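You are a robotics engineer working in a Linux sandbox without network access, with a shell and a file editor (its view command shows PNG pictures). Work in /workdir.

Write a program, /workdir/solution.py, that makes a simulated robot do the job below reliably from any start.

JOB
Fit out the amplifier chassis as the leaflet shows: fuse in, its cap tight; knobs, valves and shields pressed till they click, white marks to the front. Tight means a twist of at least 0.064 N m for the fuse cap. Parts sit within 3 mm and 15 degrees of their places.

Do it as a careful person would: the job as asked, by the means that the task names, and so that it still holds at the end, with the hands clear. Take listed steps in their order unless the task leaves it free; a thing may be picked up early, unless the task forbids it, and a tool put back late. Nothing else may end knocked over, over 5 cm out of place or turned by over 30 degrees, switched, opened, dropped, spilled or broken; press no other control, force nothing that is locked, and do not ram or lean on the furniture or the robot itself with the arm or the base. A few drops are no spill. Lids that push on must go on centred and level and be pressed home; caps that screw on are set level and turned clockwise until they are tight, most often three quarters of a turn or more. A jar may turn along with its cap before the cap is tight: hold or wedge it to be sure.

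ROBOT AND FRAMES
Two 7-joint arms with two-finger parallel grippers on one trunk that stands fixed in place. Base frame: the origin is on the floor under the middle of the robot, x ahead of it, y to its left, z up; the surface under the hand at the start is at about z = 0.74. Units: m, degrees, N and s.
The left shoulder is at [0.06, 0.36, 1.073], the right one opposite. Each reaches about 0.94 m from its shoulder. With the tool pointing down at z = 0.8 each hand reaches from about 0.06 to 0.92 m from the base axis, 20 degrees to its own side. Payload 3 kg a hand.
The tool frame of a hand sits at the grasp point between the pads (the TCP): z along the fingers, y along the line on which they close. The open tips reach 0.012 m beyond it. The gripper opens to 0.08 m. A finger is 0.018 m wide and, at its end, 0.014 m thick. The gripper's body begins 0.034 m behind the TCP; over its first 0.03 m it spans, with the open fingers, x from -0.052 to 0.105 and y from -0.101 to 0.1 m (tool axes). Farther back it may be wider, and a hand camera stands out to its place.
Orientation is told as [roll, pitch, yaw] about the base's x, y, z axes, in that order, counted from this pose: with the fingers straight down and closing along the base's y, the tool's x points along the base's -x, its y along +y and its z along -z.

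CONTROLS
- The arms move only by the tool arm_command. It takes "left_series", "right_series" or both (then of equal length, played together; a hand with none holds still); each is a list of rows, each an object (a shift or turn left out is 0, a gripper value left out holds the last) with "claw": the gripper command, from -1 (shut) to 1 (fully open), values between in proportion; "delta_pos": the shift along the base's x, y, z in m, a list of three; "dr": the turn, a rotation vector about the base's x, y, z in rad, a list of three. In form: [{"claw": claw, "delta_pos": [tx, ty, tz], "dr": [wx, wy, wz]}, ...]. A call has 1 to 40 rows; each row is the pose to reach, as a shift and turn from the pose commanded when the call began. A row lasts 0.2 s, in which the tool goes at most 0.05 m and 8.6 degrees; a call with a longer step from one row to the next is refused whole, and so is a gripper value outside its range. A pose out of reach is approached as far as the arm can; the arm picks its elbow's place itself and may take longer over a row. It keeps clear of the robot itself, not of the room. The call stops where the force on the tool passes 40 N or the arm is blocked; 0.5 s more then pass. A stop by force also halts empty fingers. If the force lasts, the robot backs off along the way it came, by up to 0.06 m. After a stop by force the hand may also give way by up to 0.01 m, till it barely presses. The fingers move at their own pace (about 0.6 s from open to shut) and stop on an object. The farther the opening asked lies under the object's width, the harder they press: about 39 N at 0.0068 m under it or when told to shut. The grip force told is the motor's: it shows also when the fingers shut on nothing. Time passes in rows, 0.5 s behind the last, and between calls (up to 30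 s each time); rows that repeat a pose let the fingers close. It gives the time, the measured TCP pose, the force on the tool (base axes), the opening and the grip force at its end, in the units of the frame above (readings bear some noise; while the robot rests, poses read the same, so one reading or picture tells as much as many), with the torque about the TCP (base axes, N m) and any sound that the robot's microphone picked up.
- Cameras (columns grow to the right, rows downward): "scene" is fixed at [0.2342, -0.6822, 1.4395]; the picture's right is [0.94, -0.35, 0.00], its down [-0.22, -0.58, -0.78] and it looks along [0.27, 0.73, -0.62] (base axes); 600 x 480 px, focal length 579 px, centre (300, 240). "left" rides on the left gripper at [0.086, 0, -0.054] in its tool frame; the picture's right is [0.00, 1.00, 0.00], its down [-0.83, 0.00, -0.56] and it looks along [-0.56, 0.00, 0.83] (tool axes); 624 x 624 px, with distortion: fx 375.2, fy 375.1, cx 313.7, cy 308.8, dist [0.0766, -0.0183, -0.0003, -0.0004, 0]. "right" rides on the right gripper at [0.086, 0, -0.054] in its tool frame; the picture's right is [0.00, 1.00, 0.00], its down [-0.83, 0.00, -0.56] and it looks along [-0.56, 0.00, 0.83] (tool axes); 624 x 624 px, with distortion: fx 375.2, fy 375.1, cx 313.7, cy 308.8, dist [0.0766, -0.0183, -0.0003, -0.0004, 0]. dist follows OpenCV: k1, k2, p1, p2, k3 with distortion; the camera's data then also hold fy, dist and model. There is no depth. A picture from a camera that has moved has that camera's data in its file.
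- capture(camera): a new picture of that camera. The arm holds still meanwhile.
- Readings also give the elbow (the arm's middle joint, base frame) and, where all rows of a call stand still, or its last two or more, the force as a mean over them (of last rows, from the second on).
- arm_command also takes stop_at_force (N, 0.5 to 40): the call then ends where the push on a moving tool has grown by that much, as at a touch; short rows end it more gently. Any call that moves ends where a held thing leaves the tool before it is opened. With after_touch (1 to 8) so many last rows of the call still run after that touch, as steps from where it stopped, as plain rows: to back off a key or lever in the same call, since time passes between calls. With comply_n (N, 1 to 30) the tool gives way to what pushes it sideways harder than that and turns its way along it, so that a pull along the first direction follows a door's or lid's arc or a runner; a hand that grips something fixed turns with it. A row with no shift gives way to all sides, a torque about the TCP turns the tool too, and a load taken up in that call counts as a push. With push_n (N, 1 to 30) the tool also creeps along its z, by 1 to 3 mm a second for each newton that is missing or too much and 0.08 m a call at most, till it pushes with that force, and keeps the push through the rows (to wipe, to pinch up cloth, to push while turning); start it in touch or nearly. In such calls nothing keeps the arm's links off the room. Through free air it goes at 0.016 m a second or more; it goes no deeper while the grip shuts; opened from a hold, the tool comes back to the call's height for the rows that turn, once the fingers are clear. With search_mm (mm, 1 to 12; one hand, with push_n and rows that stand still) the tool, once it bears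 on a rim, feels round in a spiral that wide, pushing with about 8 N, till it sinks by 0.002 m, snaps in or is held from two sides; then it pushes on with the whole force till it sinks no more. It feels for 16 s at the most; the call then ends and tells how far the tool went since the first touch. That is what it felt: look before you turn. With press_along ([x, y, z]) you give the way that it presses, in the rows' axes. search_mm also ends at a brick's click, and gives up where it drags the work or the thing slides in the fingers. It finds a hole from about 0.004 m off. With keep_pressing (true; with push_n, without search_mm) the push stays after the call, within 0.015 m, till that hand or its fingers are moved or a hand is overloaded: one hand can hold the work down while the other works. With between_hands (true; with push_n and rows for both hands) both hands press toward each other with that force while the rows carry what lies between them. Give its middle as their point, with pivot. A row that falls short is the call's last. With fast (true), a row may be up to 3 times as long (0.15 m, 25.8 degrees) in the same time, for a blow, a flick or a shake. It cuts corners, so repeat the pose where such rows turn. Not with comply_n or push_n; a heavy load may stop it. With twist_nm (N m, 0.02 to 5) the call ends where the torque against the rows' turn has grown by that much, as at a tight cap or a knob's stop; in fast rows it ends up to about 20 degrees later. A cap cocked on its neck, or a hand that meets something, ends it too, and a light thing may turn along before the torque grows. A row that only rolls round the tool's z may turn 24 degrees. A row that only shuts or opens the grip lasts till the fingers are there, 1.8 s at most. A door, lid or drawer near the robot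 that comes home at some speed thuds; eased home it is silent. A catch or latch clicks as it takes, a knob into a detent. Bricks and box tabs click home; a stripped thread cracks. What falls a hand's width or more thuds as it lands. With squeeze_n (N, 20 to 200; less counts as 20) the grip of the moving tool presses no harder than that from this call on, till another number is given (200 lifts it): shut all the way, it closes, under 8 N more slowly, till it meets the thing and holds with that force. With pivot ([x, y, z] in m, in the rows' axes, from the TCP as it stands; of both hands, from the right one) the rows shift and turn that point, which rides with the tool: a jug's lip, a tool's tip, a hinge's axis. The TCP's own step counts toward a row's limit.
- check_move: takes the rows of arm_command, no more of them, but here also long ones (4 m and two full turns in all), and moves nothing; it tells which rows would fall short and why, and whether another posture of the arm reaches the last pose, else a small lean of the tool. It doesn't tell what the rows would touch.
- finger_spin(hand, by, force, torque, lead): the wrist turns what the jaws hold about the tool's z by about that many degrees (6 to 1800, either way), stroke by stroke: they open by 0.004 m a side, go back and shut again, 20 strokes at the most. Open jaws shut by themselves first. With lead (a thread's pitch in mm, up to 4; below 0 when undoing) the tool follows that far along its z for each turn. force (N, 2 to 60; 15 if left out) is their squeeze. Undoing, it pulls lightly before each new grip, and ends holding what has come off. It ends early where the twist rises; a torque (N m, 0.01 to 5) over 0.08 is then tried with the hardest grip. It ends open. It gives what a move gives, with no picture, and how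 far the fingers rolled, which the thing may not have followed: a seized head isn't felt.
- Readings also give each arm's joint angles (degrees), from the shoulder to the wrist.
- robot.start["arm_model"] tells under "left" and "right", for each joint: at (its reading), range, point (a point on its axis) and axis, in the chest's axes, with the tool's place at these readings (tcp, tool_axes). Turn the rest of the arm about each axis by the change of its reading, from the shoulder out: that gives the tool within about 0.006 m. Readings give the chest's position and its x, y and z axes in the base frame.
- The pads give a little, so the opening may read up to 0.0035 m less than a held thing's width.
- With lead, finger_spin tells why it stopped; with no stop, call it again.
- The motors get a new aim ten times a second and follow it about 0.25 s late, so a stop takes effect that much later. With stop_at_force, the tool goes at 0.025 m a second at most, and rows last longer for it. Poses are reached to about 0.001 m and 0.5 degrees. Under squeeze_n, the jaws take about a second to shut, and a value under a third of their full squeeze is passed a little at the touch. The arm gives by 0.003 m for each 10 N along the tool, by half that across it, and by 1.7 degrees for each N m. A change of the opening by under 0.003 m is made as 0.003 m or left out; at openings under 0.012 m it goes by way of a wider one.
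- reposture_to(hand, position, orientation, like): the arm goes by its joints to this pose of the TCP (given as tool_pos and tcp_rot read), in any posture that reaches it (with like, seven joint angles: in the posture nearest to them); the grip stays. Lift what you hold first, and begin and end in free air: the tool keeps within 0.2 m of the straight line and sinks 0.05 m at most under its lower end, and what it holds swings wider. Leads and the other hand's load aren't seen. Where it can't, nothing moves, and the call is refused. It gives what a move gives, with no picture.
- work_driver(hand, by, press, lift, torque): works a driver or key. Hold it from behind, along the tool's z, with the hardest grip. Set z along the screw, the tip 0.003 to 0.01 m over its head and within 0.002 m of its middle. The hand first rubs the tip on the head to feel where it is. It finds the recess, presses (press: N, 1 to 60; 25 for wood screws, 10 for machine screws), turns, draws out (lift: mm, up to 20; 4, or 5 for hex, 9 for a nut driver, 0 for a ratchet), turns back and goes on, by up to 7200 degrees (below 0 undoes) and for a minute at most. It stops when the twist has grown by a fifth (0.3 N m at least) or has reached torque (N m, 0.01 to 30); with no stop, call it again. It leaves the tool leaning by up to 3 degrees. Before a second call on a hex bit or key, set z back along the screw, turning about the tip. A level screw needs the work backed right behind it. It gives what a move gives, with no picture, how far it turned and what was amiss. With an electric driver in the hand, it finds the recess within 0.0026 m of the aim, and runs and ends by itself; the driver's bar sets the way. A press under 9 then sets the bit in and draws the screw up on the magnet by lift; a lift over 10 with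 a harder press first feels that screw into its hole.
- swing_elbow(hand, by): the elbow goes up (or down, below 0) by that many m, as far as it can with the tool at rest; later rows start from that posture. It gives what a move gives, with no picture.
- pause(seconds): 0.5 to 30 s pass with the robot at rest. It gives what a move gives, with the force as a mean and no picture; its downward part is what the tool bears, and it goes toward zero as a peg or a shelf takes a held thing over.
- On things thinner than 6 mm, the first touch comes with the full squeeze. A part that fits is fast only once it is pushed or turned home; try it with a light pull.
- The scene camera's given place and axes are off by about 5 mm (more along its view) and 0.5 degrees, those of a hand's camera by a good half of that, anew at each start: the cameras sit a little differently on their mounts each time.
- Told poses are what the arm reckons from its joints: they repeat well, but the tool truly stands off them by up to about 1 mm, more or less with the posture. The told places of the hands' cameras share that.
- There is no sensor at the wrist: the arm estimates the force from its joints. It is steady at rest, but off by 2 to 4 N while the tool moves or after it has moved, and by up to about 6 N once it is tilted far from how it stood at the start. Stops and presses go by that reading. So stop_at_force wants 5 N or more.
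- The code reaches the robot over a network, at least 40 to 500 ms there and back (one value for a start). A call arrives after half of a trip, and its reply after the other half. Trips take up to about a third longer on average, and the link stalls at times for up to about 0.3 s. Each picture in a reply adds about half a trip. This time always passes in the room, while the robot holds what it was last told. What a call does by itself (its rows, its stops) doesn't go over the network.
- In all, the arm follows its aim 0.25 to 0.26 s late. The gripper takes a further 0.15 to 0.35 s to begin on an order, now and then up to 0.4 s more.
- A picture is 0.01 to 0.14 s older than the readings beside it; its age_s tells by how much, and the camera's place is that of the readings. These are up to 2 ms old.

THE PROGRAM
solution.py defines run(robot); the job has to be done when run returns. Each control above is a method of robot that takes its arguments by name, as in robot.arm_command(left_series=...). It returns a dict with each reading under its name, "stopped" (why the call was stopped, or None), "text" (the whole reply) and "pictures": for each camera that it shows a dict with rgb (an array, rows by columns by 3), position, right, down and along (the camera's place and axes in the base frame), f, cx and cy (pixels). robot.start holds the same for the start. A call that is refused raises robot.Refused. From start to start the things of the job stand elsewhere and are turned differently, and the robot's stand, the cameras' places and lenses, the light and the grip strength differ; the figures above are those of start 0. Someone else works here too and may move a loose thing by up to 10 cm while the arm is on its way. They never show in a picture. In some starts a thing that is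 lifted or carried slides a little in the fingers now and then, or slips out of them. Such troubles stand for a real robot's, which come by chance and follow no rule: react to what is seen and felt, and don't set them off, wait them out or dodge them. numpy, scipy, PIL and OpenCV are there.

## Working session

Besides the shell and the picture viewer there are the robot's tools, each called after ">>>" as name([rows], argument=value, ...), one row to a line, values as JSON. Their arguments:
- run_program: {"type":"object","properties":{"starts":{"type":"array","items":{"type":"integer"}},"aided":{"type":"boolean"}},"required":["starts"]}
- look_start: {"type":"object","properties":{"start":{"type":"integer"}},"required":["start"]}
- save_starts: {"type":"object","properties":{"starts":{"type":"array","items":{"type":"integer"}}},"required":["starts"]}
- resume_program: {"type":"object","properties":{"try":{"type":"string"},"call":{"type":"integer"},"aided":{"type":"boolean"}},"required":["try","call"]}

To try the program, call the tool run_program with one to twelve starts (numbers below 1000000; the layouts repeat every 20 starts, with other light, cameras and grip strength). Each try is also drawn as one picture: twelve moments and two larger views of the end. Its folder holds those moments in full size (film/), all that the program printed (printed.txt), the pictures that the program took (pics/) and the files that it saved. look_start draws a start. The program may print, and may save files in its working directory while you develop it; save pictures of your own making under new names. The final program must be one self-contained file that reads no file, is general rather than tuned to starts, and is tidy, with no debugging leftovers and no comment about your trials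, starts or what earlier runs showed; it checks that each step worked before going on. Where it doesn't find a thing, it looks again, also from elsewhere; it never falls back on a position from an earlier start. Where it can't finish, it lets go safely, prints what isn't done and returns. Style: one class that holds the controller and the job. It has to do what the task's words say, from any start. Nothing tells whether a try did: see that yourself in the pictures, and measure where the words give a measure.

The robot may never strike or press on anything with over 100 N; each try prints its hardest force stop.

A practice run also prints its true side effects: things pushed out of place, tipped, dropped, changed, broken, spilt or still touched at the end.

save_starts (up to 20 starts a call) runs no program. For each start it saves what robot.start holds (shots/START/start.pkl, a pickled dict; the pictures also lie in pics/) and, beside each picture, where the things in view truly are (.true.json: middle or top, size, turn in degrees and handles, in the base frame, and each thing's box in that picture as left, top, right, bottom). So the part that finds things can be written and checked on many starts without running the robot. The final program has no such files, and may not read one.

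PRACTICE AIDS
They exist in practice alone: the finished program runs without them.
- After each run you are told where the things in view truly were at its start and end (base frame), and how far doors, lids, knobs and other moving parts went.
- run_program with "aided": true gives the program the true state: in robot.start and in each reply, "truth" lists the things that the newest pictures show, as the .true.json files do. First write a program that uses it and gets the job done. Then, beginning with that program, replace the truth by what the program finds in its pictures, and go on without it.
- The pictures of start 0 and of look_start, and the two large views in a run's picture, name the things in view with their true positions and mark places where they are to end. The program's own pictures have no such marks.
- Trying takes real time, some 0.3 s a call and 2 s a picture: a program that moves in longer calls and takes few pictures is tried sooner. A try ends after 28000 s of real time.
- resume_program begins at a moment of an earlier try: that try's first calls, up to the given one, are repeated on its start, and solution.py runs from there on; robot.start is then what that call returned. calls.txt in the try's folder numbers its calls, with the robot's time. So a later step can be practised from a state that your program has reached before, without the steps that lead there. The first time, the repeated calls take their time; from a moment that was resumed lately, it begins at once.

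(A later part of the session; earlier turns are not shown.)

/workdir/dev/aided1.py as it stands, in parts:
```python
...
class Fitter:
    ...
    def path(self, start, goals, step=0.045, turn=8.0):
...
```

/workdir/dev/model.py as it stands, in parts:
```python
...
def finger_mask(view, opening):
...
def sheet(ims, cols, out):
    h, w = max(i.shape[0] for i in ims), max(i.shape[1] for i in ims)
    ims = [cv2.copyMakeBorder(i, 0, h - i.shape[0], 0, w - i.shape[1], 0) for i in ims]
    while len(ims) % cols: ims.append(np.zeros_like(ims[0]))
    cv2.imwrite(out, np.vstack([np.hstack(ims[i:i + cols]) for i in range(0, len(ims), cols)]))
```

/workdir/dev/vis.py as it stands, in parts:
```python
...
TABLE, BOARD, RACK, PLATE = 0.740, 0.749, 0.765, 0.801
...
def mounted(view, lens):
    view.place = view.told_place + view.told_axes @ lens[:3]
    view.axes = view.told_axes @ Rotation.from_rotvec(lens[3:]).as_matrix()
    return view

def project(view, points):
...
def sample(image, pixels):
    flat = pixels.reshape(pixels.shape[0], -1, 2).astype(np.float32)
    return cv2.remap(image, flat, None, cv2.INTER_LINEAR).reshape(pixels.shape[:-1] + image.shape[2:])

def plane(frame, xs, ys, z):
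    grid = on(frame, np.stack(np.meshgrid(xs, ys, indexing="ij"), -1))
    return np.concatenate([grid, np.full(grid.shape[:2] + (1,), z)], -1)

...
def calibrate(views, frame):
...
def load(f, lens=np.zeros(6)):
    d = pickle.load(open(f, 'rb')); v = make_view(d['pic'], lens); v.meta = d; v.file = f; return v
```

```bash
cd /workdir; cat dev/dims.py; cat dev/v4.py; diff solution.py dev/aided1.py; ls runs | tail -20; ls runs/013_start120; cat dev/mont.py dev/crop.py
```

```text
from model import *
def valve(p,base):
    R,L,r1,h1,r2,h2,hg,hb,h0,rs,hs,rs1,hs1,rs2,hs2,w,rd,hd,hs0=p[:19]
    top=[(R,h0),(r1,h1),(r2,h2),(0,L)]
    line=[(rs,hs),(rs,hs0),(rs1,hs1),(rs2,hs2)]
    if not base: return dict(outline=[(0,hb),(R,hb)]+top,rims=(1,),marks=[(w,line)],discs=[(rd,hd),(rd,hg)])
    Rb,ht,w2,rm,m0,m1=p[19:]
    return dict(outline=[(0,hb),(Rb,hb),(Rb,ht),(R,ht+1.5)]+top,rims=(1,2),marks=[(w,line),(w2,[(rm,m0),(rm,m1)])],discs=[(rd,hd),(rd,hg)])
DIMS={
 'knob':([10.7,13.6,10.7,14,9.1,17,2.25,0.15,9.9,0.3,10.9,0.25,14.2,2.35],lambda p:dict(outline=[(0,0),(p[0],0),(p[0],p[1]),(p[4],p[5]),(0,p[5])],rims=(1,2,3),marks=[(p[6],[(p[8],p[5]+p[9]),(p[7],p[5]+p[9])]),(p[13],[(p[10],p[11]),(p[10],p[12])])])),
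 'fuse':([2.9,5.8,26,31.8,0.01],lambda p:dict(outline=[(0,0),(p[0],0),(p[0],p[1]),(p[0],p[2]),(p[0],p[3]),(0,p[3])],rims=(1,2,3,4))),
 'cap':([10.4,21,9.8,23.5,7,0.2],lambda p:dict(outline=[(0,p[5]),(7,p[5]),(p[0],p[5]),(p[0],p[1]),(p[2],p[3]),(0,p[3])],rims=(1,2,3,4))),
 'shield':([13.6,58,12,61,5.9,12.8,0.01],lambda p:dict(outline=[(0,p[6]),(12.6,p[6]),(p[0],p[6]),(p[0],p[1]),(p[2],p[3]),(p[4],p[3]),(0,p[3])],rims=(1,2,4,5),holes=(1,5))),
 'small':([10,54,8.85,51.5,5.85,53.5,42,8,48,10.6,10.2,8.8,52,2.95,54.7,2.3,8.5,16.5,47.3],lambda p:valve(p,0)),
 'rect':([13.1,83,11.2,80,6,82.4,68,10.5,74,13.7,36.4,11.2,80.5,3.7,83.3,2.5,11.3,42,74.7,15.6,33.5,3.3,16.3,11.4,29.1],lambda p:valve(p,1)),
 'power':([14.7,99,12.4,95.5,7.1,98.3,82,10,89,15.1,34.6,12.6,95.7,4,99.3,2.4,12.6,42,88.7,15.5,32,3.3,16.1,10.8,26],lambda p:valve(p,1)),
}
IDX={'knob':([0,1,2,3],'pointer',16.5),'fuse':([4],'long fuse',32),'cap':([5],'fuse cap',23.5),'small':([6,7,8],'small valve',54),'shield':([9,10,11],'shield',61),'rect':([12],'rectifier',83),'power':([13,14],'power',99)}
CAL=pickle.load(open('dev/cal.pkl','rb'))
def instances(kind,tags='acdf'):
    out=[]
    for r in sorted(glob.glob('runs/012*')):
        for n in IDX[kind][0]:
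            for tag in tags:
                f=f'{r}/{n:02d}{tag}.pkl'
                if not glob.glob(f) or (r[-3:]=='104' and n in(9,10,11,14)): continue
                v=load(f); mounted(v,CAL[r,v.meta['hand']][0]); finger_mask(v,v.meta['w'])
                T=[t for t in v.meta['truth'] if IDX[kind][1] in t['name']]
                if not T: continue
                t=min(T,key=lambda t:np.linalg.norm(np.array(t['centre'][:2])-v.meta['pose'][:2]))
                if np.linalg.norm(np.array(t['centre'][:2])-v.meta['pose'][:2])>0.006 or t['tilt']>3: continue
                out.append((v,standing(np.r_[t['centre'][:2],t['foot_top_z'][0]],t['yaw']+270)))
    return out
import sys; sys.path.insert(0,'dev')
from dims import *
cv2.setNumThreads(1)
for k in sys.argv[1:]:
    I=instances(k); I=I[::max(1,len(I)//36)]
    p=np.array(DIMS[k][0],float); mk=DIMS[k][1]
    X=[np.zeros(6) for _ in I]; sig=np.array([.7,.7,.5,.7,.7,2])
    for it,blur in enumerate((2,1.3,1.3,0.8,0.8,0.8)):
        f=shape(**mk(p))
        for i,(v,P) in enumerate(I):
            X[i]=climb(lambda x,b:agreement([v],f,nudged(P,x),b)-((x/sig)**2).sum(1)*2,X[i],sig*(1 if it==0 else .4),(blur*1.3,blur,blur,blur,blur),n=60)[0]
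        m=np.mean(X,0)
        Ps=[nudged(P,x) for (v,P),x in zip(I,X)]
        def sc(q):
            f=shape(**mk(q)); t=0
            for (v,_),P in zip(I,Ps):
                s,w=evidence(v,f,P,blur)[:2]; t+=(s*w).sum()/w.sum()
            return t/len(I)
        for j in range(len(p)):
            ds=np.array([0,-.25,.25,-.6,.6,-1.2,1.2,-2.4,2.4][:7 if it<2 else 5])*(1 if it<4 else .4)
            vals=[]
            for d in ds:
                q=p.copy(); q[j]+=d
                try: vals.append(sc(q)-0.004*((q[j]-DIMS[k][0][j]))**2*1.5)
                except Exception: vals.append(-9)
            p[j]+=ds[np.nanargmax(vals)]
        print(k,it,round(sc(p),3),m,np.std(X,0),flush=True)
    print(k,np.round(p,2).tolist()); pickle.dump(p,open(f'dev/dim_{k}.pkl','wb'))
    f=shape(**mk(p)); sheet([draw(v,f,nudged(P,x)[0],2.2,(120,290 if k not in('knob','cap','fuse') else 140)) for (v,P),x in list(zip(I,X))[:14]],7,f'/tmp/dim_{k}.png')
291,306d290
<     def look(self, hand, target, height, rpy, name):
<         R = axes(rpy)
<         sight = R @ np.array([-0.33, 0, 0.944])
<         eye = np.r_[target, BOARD] + sight * height / sight[2]
<         self.clear_for(hand)
<         pose = np.r_[eye - R @ (0.086, 0, -0.054), rpy]
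<         while self.strain(hand, pose) == np.inf:
<             pose[:2] += 0.01 * (SHOULDER[hand] - pose[:3])[:2] / np.linalg.norm((SHOULDER[hand] - pose[:3])[:2])
<         self.travel(hand, pose, opening=0.08)
<         self.snap(hand, name)
< 
<     def survey(self, tag):
<         for hand, ys in (("left", (0.33, 0.18, 0.03)), ("right", (-0.03, -0.18, -0.33))):
<             for k, y in enumerate(ys):
<                 self.look(hand, self.c0 + (-0.06, y), 0.30, (0, 5, 0), f"{tag}{hand[0]}{k}")
< 
309,333c293,302
<         self.survey("A")
<         for hand, s in (("left", -1), ("right", 1)):
<             for k, (yaw, h) in enumerate(((80, 0.23), (-30, 0.23))):
<                 self.look(hand, self.c0 + (-0.03, 0.02 - s * 0.02), h, (0, -5, s * yaw), f"C{hand[0]}{k}")
<         rng = np.random.default_rng(int(self.aim["left"][0] * 1e4))
<         for n in sorted(rng.choice([0, 3, 4, 5, 6, 9, 12, 13], 5, replace=False)):
<             name, place = STEPS[n]; k = KINDS[name]
<             free = [p for p in self.parts() if p.name == name and p.foot < 0.79 and p.tilt < 10]
<             if not free: continue
<             part = free[rng.integers(len(free))]
<             plan = self.plan(part, self.chassis() + place)
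<             if not plan: continue
<             hand, take, put = plan
<             self.travel(hand, take + (0, 0, 0.05, 0, 0, 0), opening=2 * k.radius + 0.012)
<             self.move(hand, take, step=0.02)
<             self.hold(hand, opening=0.0)
<             high = take.copy(); high[2] = (0.875 if n in (4, 5, 12, 13) else 0.835) + k.grip
<             over = put.copy(); over[2] = high[2]
<             u = rng.uniform(0.15, 1)
<             self.move(hand, high, high + u * (over - high))
<             self.hold(hand, 8, opening=0.08)
<             print("DROP", name, round(u, 2), [l for l in self.state["text"].split("\n") if "heard" in l])
<         self.survey("B")
<         for p in self.parts(): print("END", p.name, np.round(p.centre - np.r_[self.c0, 0], 3), p.tilt, p.foot)
<         print(" " * 1900)
---
>         for hand in SHOULDER:
>             self.move(hand, np.r_[self.c0 + (-0.1, 0.2 if hand == "left" else -0.2), 1.08, 0, 0, 0])
>             self.snap(hand)
>         for k, (hand, y) in enumerate((("left", 0.24), ("right", -0.24), ("right", 0))):
>             self.clear_for(hand)
>             self.move(hand, np.r_[self.c0 + (-0.0, y), 1.02, 0, 20, 0] if self.c0[0] < 0.6 else np.r_[self.c0 + (-0.08, y), 1.02, 0, 0, 0])
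>             self.snap(hand, f"survey{k}")
>         for n, (name, place) in enumerate(STEPS):
>             self.fit(n, name, np.array(place))
>         for hand in SHOULDER: self.clear_for(hand)
006_start0
007_start12
008_start12
009_start12
010_start12
011_start12
012_start101
012_start102
012_start103
012_start104
012_start109
012_start116
013_start120
013_start126
013_start129
013_start133
013_start136
013_start137
013_start138
013_start139
Al0.pkl
Al1.pkl
Al2.pkl
Ar0.pkl
Ar1.pkl
Ar2.pkl
Bl0.pkl
Bl1.pkl
Bl2.pkl
Br0.pkl
Br1.pkl
Br2.pkl
Cl0.pkl
Cl1.pkl
Cr0.pkl
Cr1.pkl
calls.txt
film
film.png
pics
printed.txt
solution.py
import sys
from PIL import Image
# usage: mont.py out cols scale rot files...
out,cols,scale,rot=sys.argv[1],int(sys.argv[2]),float(sys.argv[3]),int(sys.argv[4])
ims=[Image.open(f).convert('RGB').rotate(rot) for f in sys.argv[5:]]
ims=[i.resize((int(i.width*scale),int(i.height*scale)),Image.LANCZOS) for i in ims]
w=max(i.width for i in ims);h=max(i.height for i in ims)
W=Image.new('RGB',(w*cols,h*((len(ims)+cols-1)//cols)))
for k,i in enumerate(ims): W.paste(i,((k%cols)*w,(k//cols)*h))
W.save(out)
import sys,pickle,numpy as np,cv2
# crop.py out cols scale x0 x1 y0 y1 files...   (after a 180 degree turn)
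out,cols,sc=sys.argv[1],int(sys.argv[2]),float(sys.argv[3]); x0,x1,y0,y1=map(int,sys.argv[4:8])
ims=[]
for f in sys.argv[8:]:
    im=pickle.load(open(f,'rb'))['pic']['rgb'][::-1,::-1][y0:y1,x0:x1]
    im=cv2.resize(im,None,fx=sc,fy=sc,interpolation=cv2.INTER_CUBIC if sc>1 else cv2.INTER_AREA)[:,:,::-1].copy()
    cv2.putText(im,'/'.join(f.split('/')[-2:])[4:-4],(3,12),0,0.4,(0,255,255),1); ims.append(im)
while len(ims)%cols: ims.append(np.zeros_like(ims[0]))
cv2.imwrite(out,np.vstack([np.hstack(ims[i:i+cols]) for i in range(0,len(ims),cols)]))
```

View /workdir/start0/pics/000_scene.png

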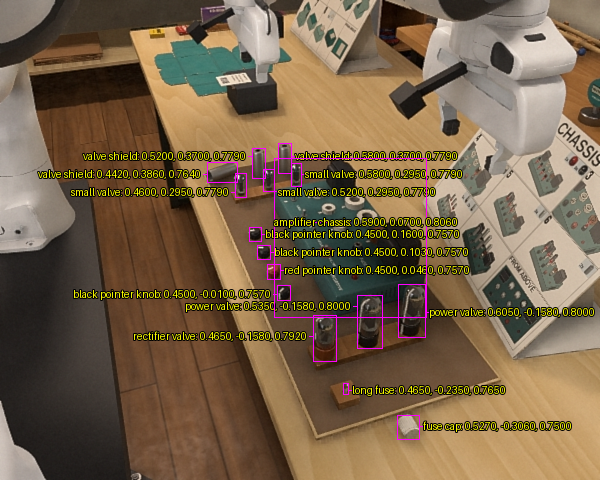

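```bash
cd /workdir; python dev/crop.py /tmp/a.png 3 0.85 0 624 0 624 runs/013_start120/A*.pkl; python dev/crop.py /tmp/b.png 3 0.85 0 624 0 624 runs/013_start126/B*.pkl
```

```text
(no output)
```

View /tmp/a.png

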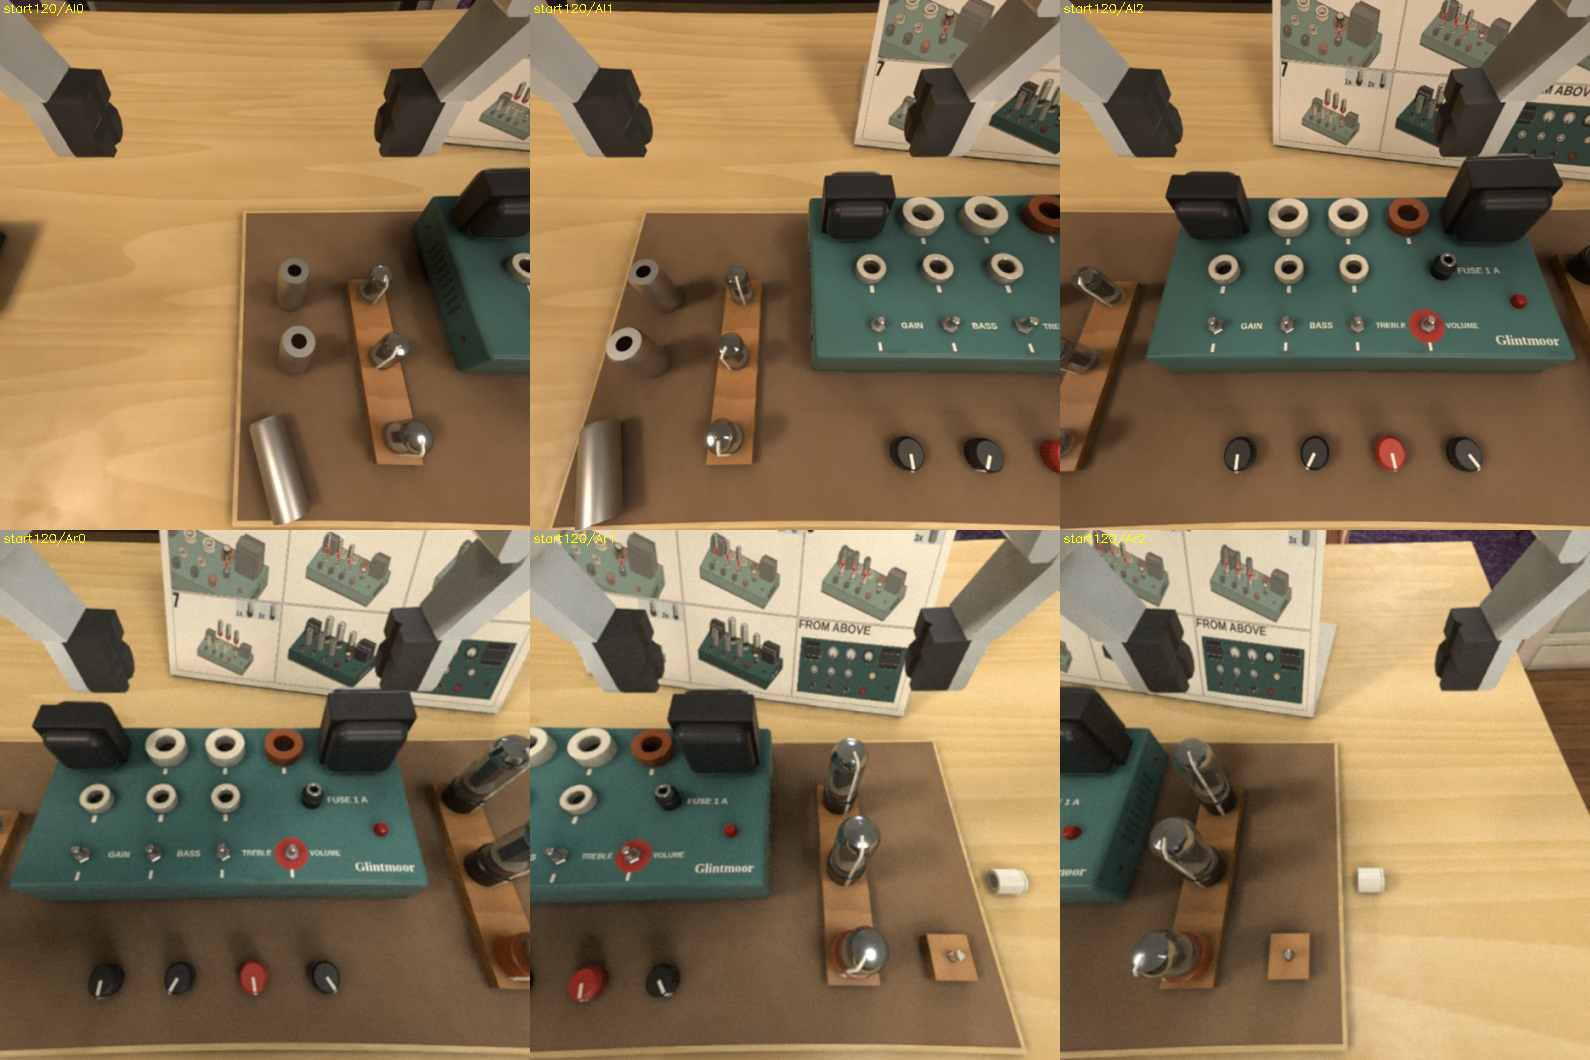

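View /tmp/b.png

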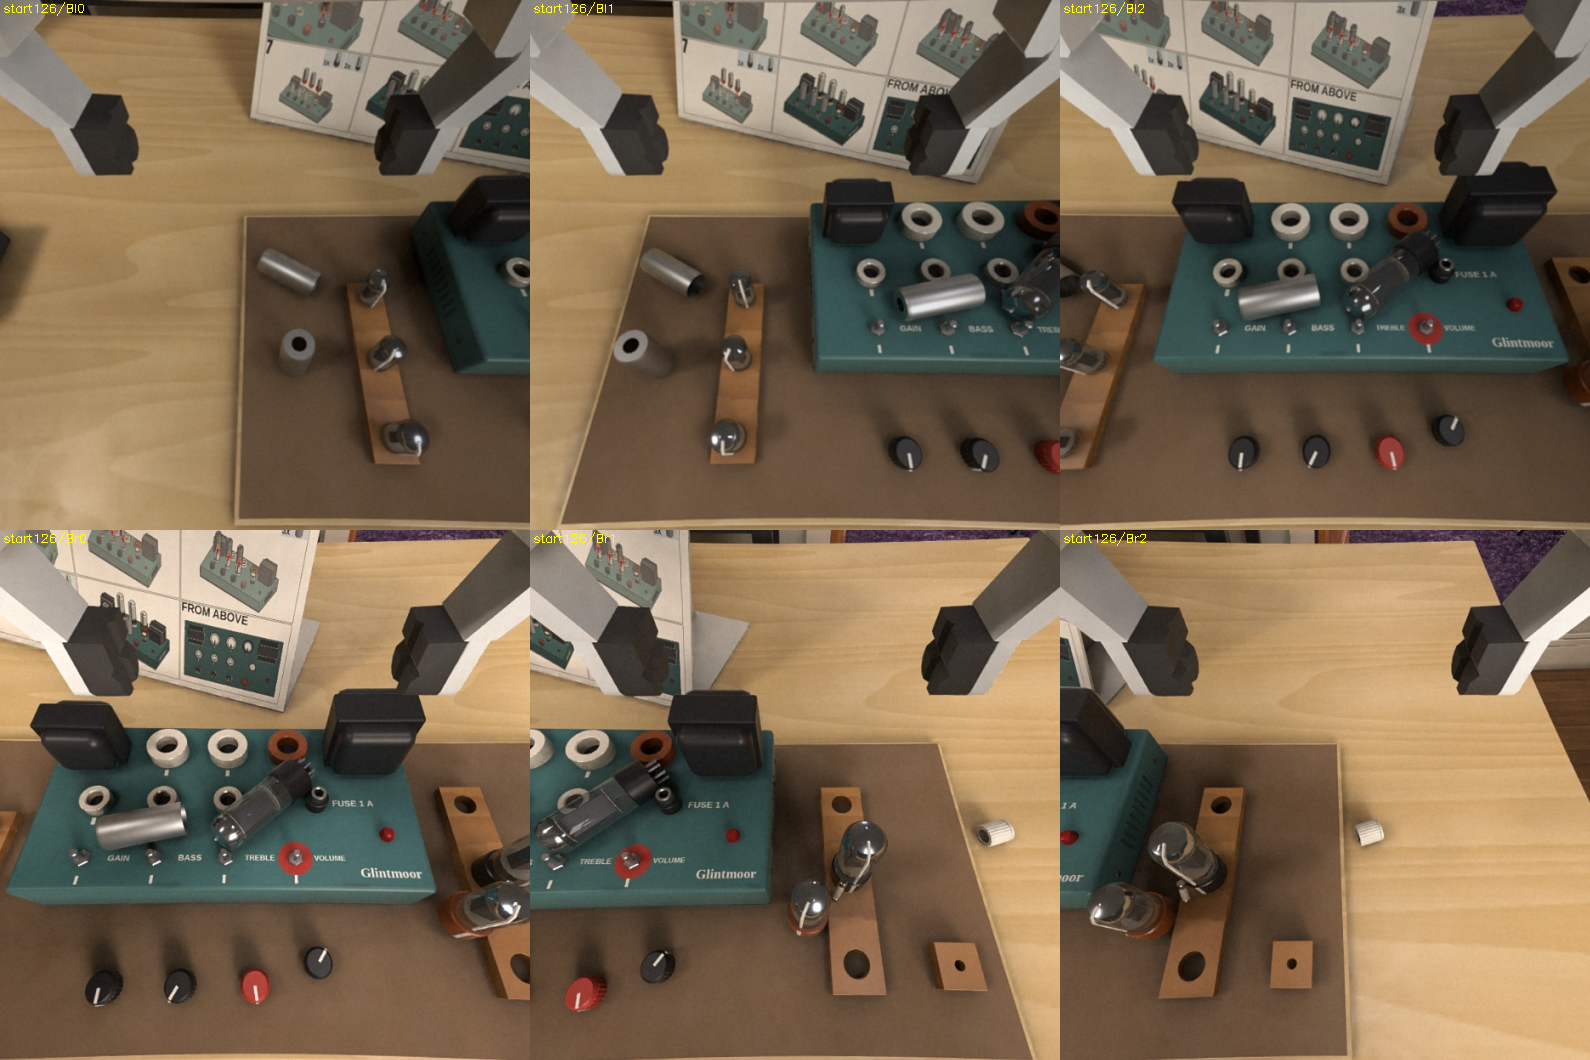

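```bash
cd /workdir; cat > dev/c1.py <<'EOF'
import sys; sys.path.insert(0,'dev')
from model import *
import os
cal={}
for r in sorted(glob.glob('runs/013*')):
    for h in 'lr':
        vs=[load(f) for f in sorted(glob.glob(f'{r}/A{h}*.pkl')+glob.glob(f'{r}/C{h}*.pkl'))]
        c=[t for v in vs for t in v.meta['truth'] if 'chassis' in t['name']][0]['centre']
        lens,frame,n,res=calibrate(vs,np.r_[c[0]+.004,c[1]-.004,0])
        cal[r,h]=(lens,frame)
        print(r,h,n,round(res,2),lens[:3]*1000,np.degrees(lens[3:]),(frame[:2]-c[:2])*1000,round(frame[2],2))
        for v in vs[:3]:
            mounted(v,lens); finger_mask(v,0.08)
            def col(xs,ys,z):
                px=project(v,plane(frame,np.array(xs),np.array(ys),z)); ok=sample(v.free,px)>0.9
                if ok.sum()<5: return np.full(3,np.nan)
                return np.median(sample(v.rgb,px)[ok],0)
            b=col(np.arange(-.18,.1,.005),np.r_[np.arange(-.345,-.25,.005),np.arange(.25,.345,.005)],BOARD)
            b2=col(np.arange(-.18,-.1,.005),np.arange(-.2,.2,.005),BOARD)
            t=col(np.arange(-.07,.07,.005),np.arange(-.15,.15,.005),PLATE)
            w=col(np.arange(-.18,.1,.005),np.r_[np.arange(-.45,-.37,.005),np.arange(.37,.45,.005)],TABLE)
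            print('    board',b,b2,'teal',t,'table',w)
pickle.dump(cal,open('dev/cal13.pkl','wb'))
EOF
python dev/c1.py 2>&1 | awk 'NR%4==1 || NR%4==3' ; python -c "
import pickle
d=pickle.load(open('runs/013_start126/Br1.pkl','rb'))
for t in d['truth'][:6]: print(t)"
```

```text
runs/013_start120 l 36 0.08 [-4.66 -3.77  2.93] [0.06 0.03 0.49] [-0.18 -1.37] -0.08
    board [109.  80.  54.] [128.  95.  65.] teal [68. 86. 75.] table [195. 151.  93.]
runs/013_start120 r 31 0.07 [-2.42 -4.48 -1.8 ] [-0.01 -0.07  0.35] [-0.24 -0.06] -0.06
    board [137. 107.  76.] [101.  78.  55.] teal [61. 88. 79.] table [224. 186. 124.]
runs/013_start126 l 36 0.07 [-1.62 -0.01 -3.85] [ 0.04 -0.15  0.08] [0.63 0.76] -0.06
    board [80. 62. 46.] [91. 71. 53.] teal [43. 62. 60.] table [156. 126.  86.]
runs/013_start126 r 31 0.1 [ 0.14 -1.46  4.26] [0.07 0.07 0.21] [ 1.53 -0.69] -0.06
    board [113.  86.  63.] [102.  77.  57.] teal [54. 76. 72.] table [204. 164. 112.]
runs/013_start129 l 35 0.04 [ 1.   -1.1  -1.69] [-0.09 -0.07 -0.  ] [-0.6   0.68] -0.03
    board [128.  97.  74.] [157. 120.  93.] teal [ 82. 109. 108.] table [211. 170. 121.]
runs/013_start129 r 31 0.11 [-1.25  0.31  1.25] [ 0.21 -0.02  0.39] [ 0.96 -0.33] -0.11
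    board [157. 123.  91.] [138. 105.  78.] teal [67. 91. 85.] table [244. 204. 144.]
runs/013_start133 l 36 0.07 [-3.15 -0.24 -2.16] [-0.18 -0.07 -0.  ] [-0.18 -0.43] 0.0
    board [96. 72. 49.] [121.  90.  62.] teal [67. 89. 80.] table [169. 133.  84.]
runs/013_start133 r 31 0.07 [-0.28  1.8   1.31] [ 0.03 -0.14 -0.05] [-0.27  0.65] -0.05
    board [132.  96.  65.] [92. 67. 47.] teal [55. 73. 66.] table [207. 162. 105.]
runs/013_start136 l 35 0.1 [ 3.06  1.77 -0.78] [-0.02 -0.03  0.11] [0.09 1.03] -0.14
    board [113.  85.  59.] [133. 100.  71.] teal [70. 92. 84.] table [185. 147.  95.]
runs/013_start136 r 31 0.07 [-0.23 -0.63  2.83] [ 0.05 -0.12  0.05] [0.4  0.18] -0.02
    board [169. 131.  94.] [154. 116.  84.] teal [74. 98. 89.] table [254. 210. 144.]
runs/013_start137 l 35 0.11 [-1.06  2.01  3.71] [0.21 0.27 0.16] [-0.47 -0.03] -0.06
    board [96. 75. 54.] [124.  97.  71.] teal [70. 95. 89.] table [157. 126.  83.]
runs/013_start137 r 31 0.07 [-1.98  1.38 -2.2 ] [-0.28  0.12  0.28] [0.36 0.  ] -0.03
    board [128.  99.  71.] [95. 72. 50.] teal [52. 73. 66.] table [216. 177. 119.]
runs/013_start138 l 36 0.06 [-1.21  1.71 -1.01] [-0.06  0.22 -0.17] [ 0.8  -0.39] 0.03
    board [114.  88.  62.] [140. 106.  76.] teal [ 78. 104.  95.] table [207. 164. 108.]
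runs/013_start138 r 31 0.08 [ 2.7  -1.39  4.05] [-0.06  0.03  0.18] [-0.23 -0.83] -0.02
    board [130.5  98.   70. ] [117.  87.  62.] teal [61. 82. 76.] table [223. 178. 119.]
runs/013_start139 l 35 0.06 [-1.57 -1.94 -1.02] [-0.11  0.15  0.01] [-0.88 -1.22] -0.1
    board [115.  84.  58.] [147. 109.  75.] teal [ 81.5 106.   95. ] table [202. 157.  99.]
runs/013_start139 r 31 0.1 [-0.24 -0.11  0.78] [-0.26 -0.1  -0.25] [-0.34  0.03] 0.01
    board [149. 112.  77.] [112.   82.5  57. ] teal [64. 87. 77.] table [230. 188. 125.]
{'name': 'long fuse', 'centre': [0.516, -0.197, 0.778], 'size': [0.006, 0.006, 0.032], 'yaw': -106.0, 'tilt': 16, 'foot_top_z': [0.762, 0.795]}
{'name': 'black pointer knob', 'centre': [0.45, 0.11, 0.757], 'size': [0.022, 0.021, 0.017], 'yaw': -90.0, 'tilt': 0, 'foot_top_z': [0.749, 0.766]}
{'name': 'black pointer knob', 'centre': [0.465, -0.053, 0.757], 'size': [0.022, 0.021, 0.017], 'yaw': 55.0, 'tilt': 0, 'foot_top_z': [0.749, 0.766]}
{'name': 'black pointer knob', 'centre': [0.45, 0.053, 0.757], 'size': [0.022, 0.021, 0.017], 'yaw': -120.0, 'tilt': 0, 'foot_top_z': [0.749, 0.766]}
{'name': 'red pointer knob', 'centre': [0.45, -0.004, 0.757], 'size': [0.022, 0.021, 0.017], 'yaw': -80.0, 'tilt': 0, 'foot_top_z': [0.749, 0.766]}
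{'name': 'small valve', 'centre': [0.46, 0.245, 0.779], 'size': [0.021, 0.021, 0.054], 'yaw': -90.0, 'tilt': 0, 'foot_top_z': [0.752, 0.806]}
```

```bash
cd /workdir; cat > dev/c2.py <<'EOF'
import sys; sys.path.insert(0,'dev')
from model import *
ims=[]
for f in ['126/Bl1','126/Br1','129/Br1']:
    v=load(f'runs/013_start{f}.pkl')
    r,g,b=cv2.split(np.log(cv2.GaussianBlur(v.rgb.astype(np.float32),(0,0),1.2)+8))
    w=r-b; m=r-g
    row=[v.rgb[...,::-1],cv2.applyColorMap(((w+.2)*230).clip(0,255).astype(np.uint8),cv2.COLORMAP_TURBO),cv2.applyColorMap(((m+.3)*280).clip(0,255).astype(np.uint8),cv2.COLORMAP_TURBO)]
    ims+=[i[::-1,::-1][180:,40:590].copy() for i in row]
sheet(ims,3,'/tmp/a.png')
EOF
python dev/c2.py
```

```text
(no output)
```

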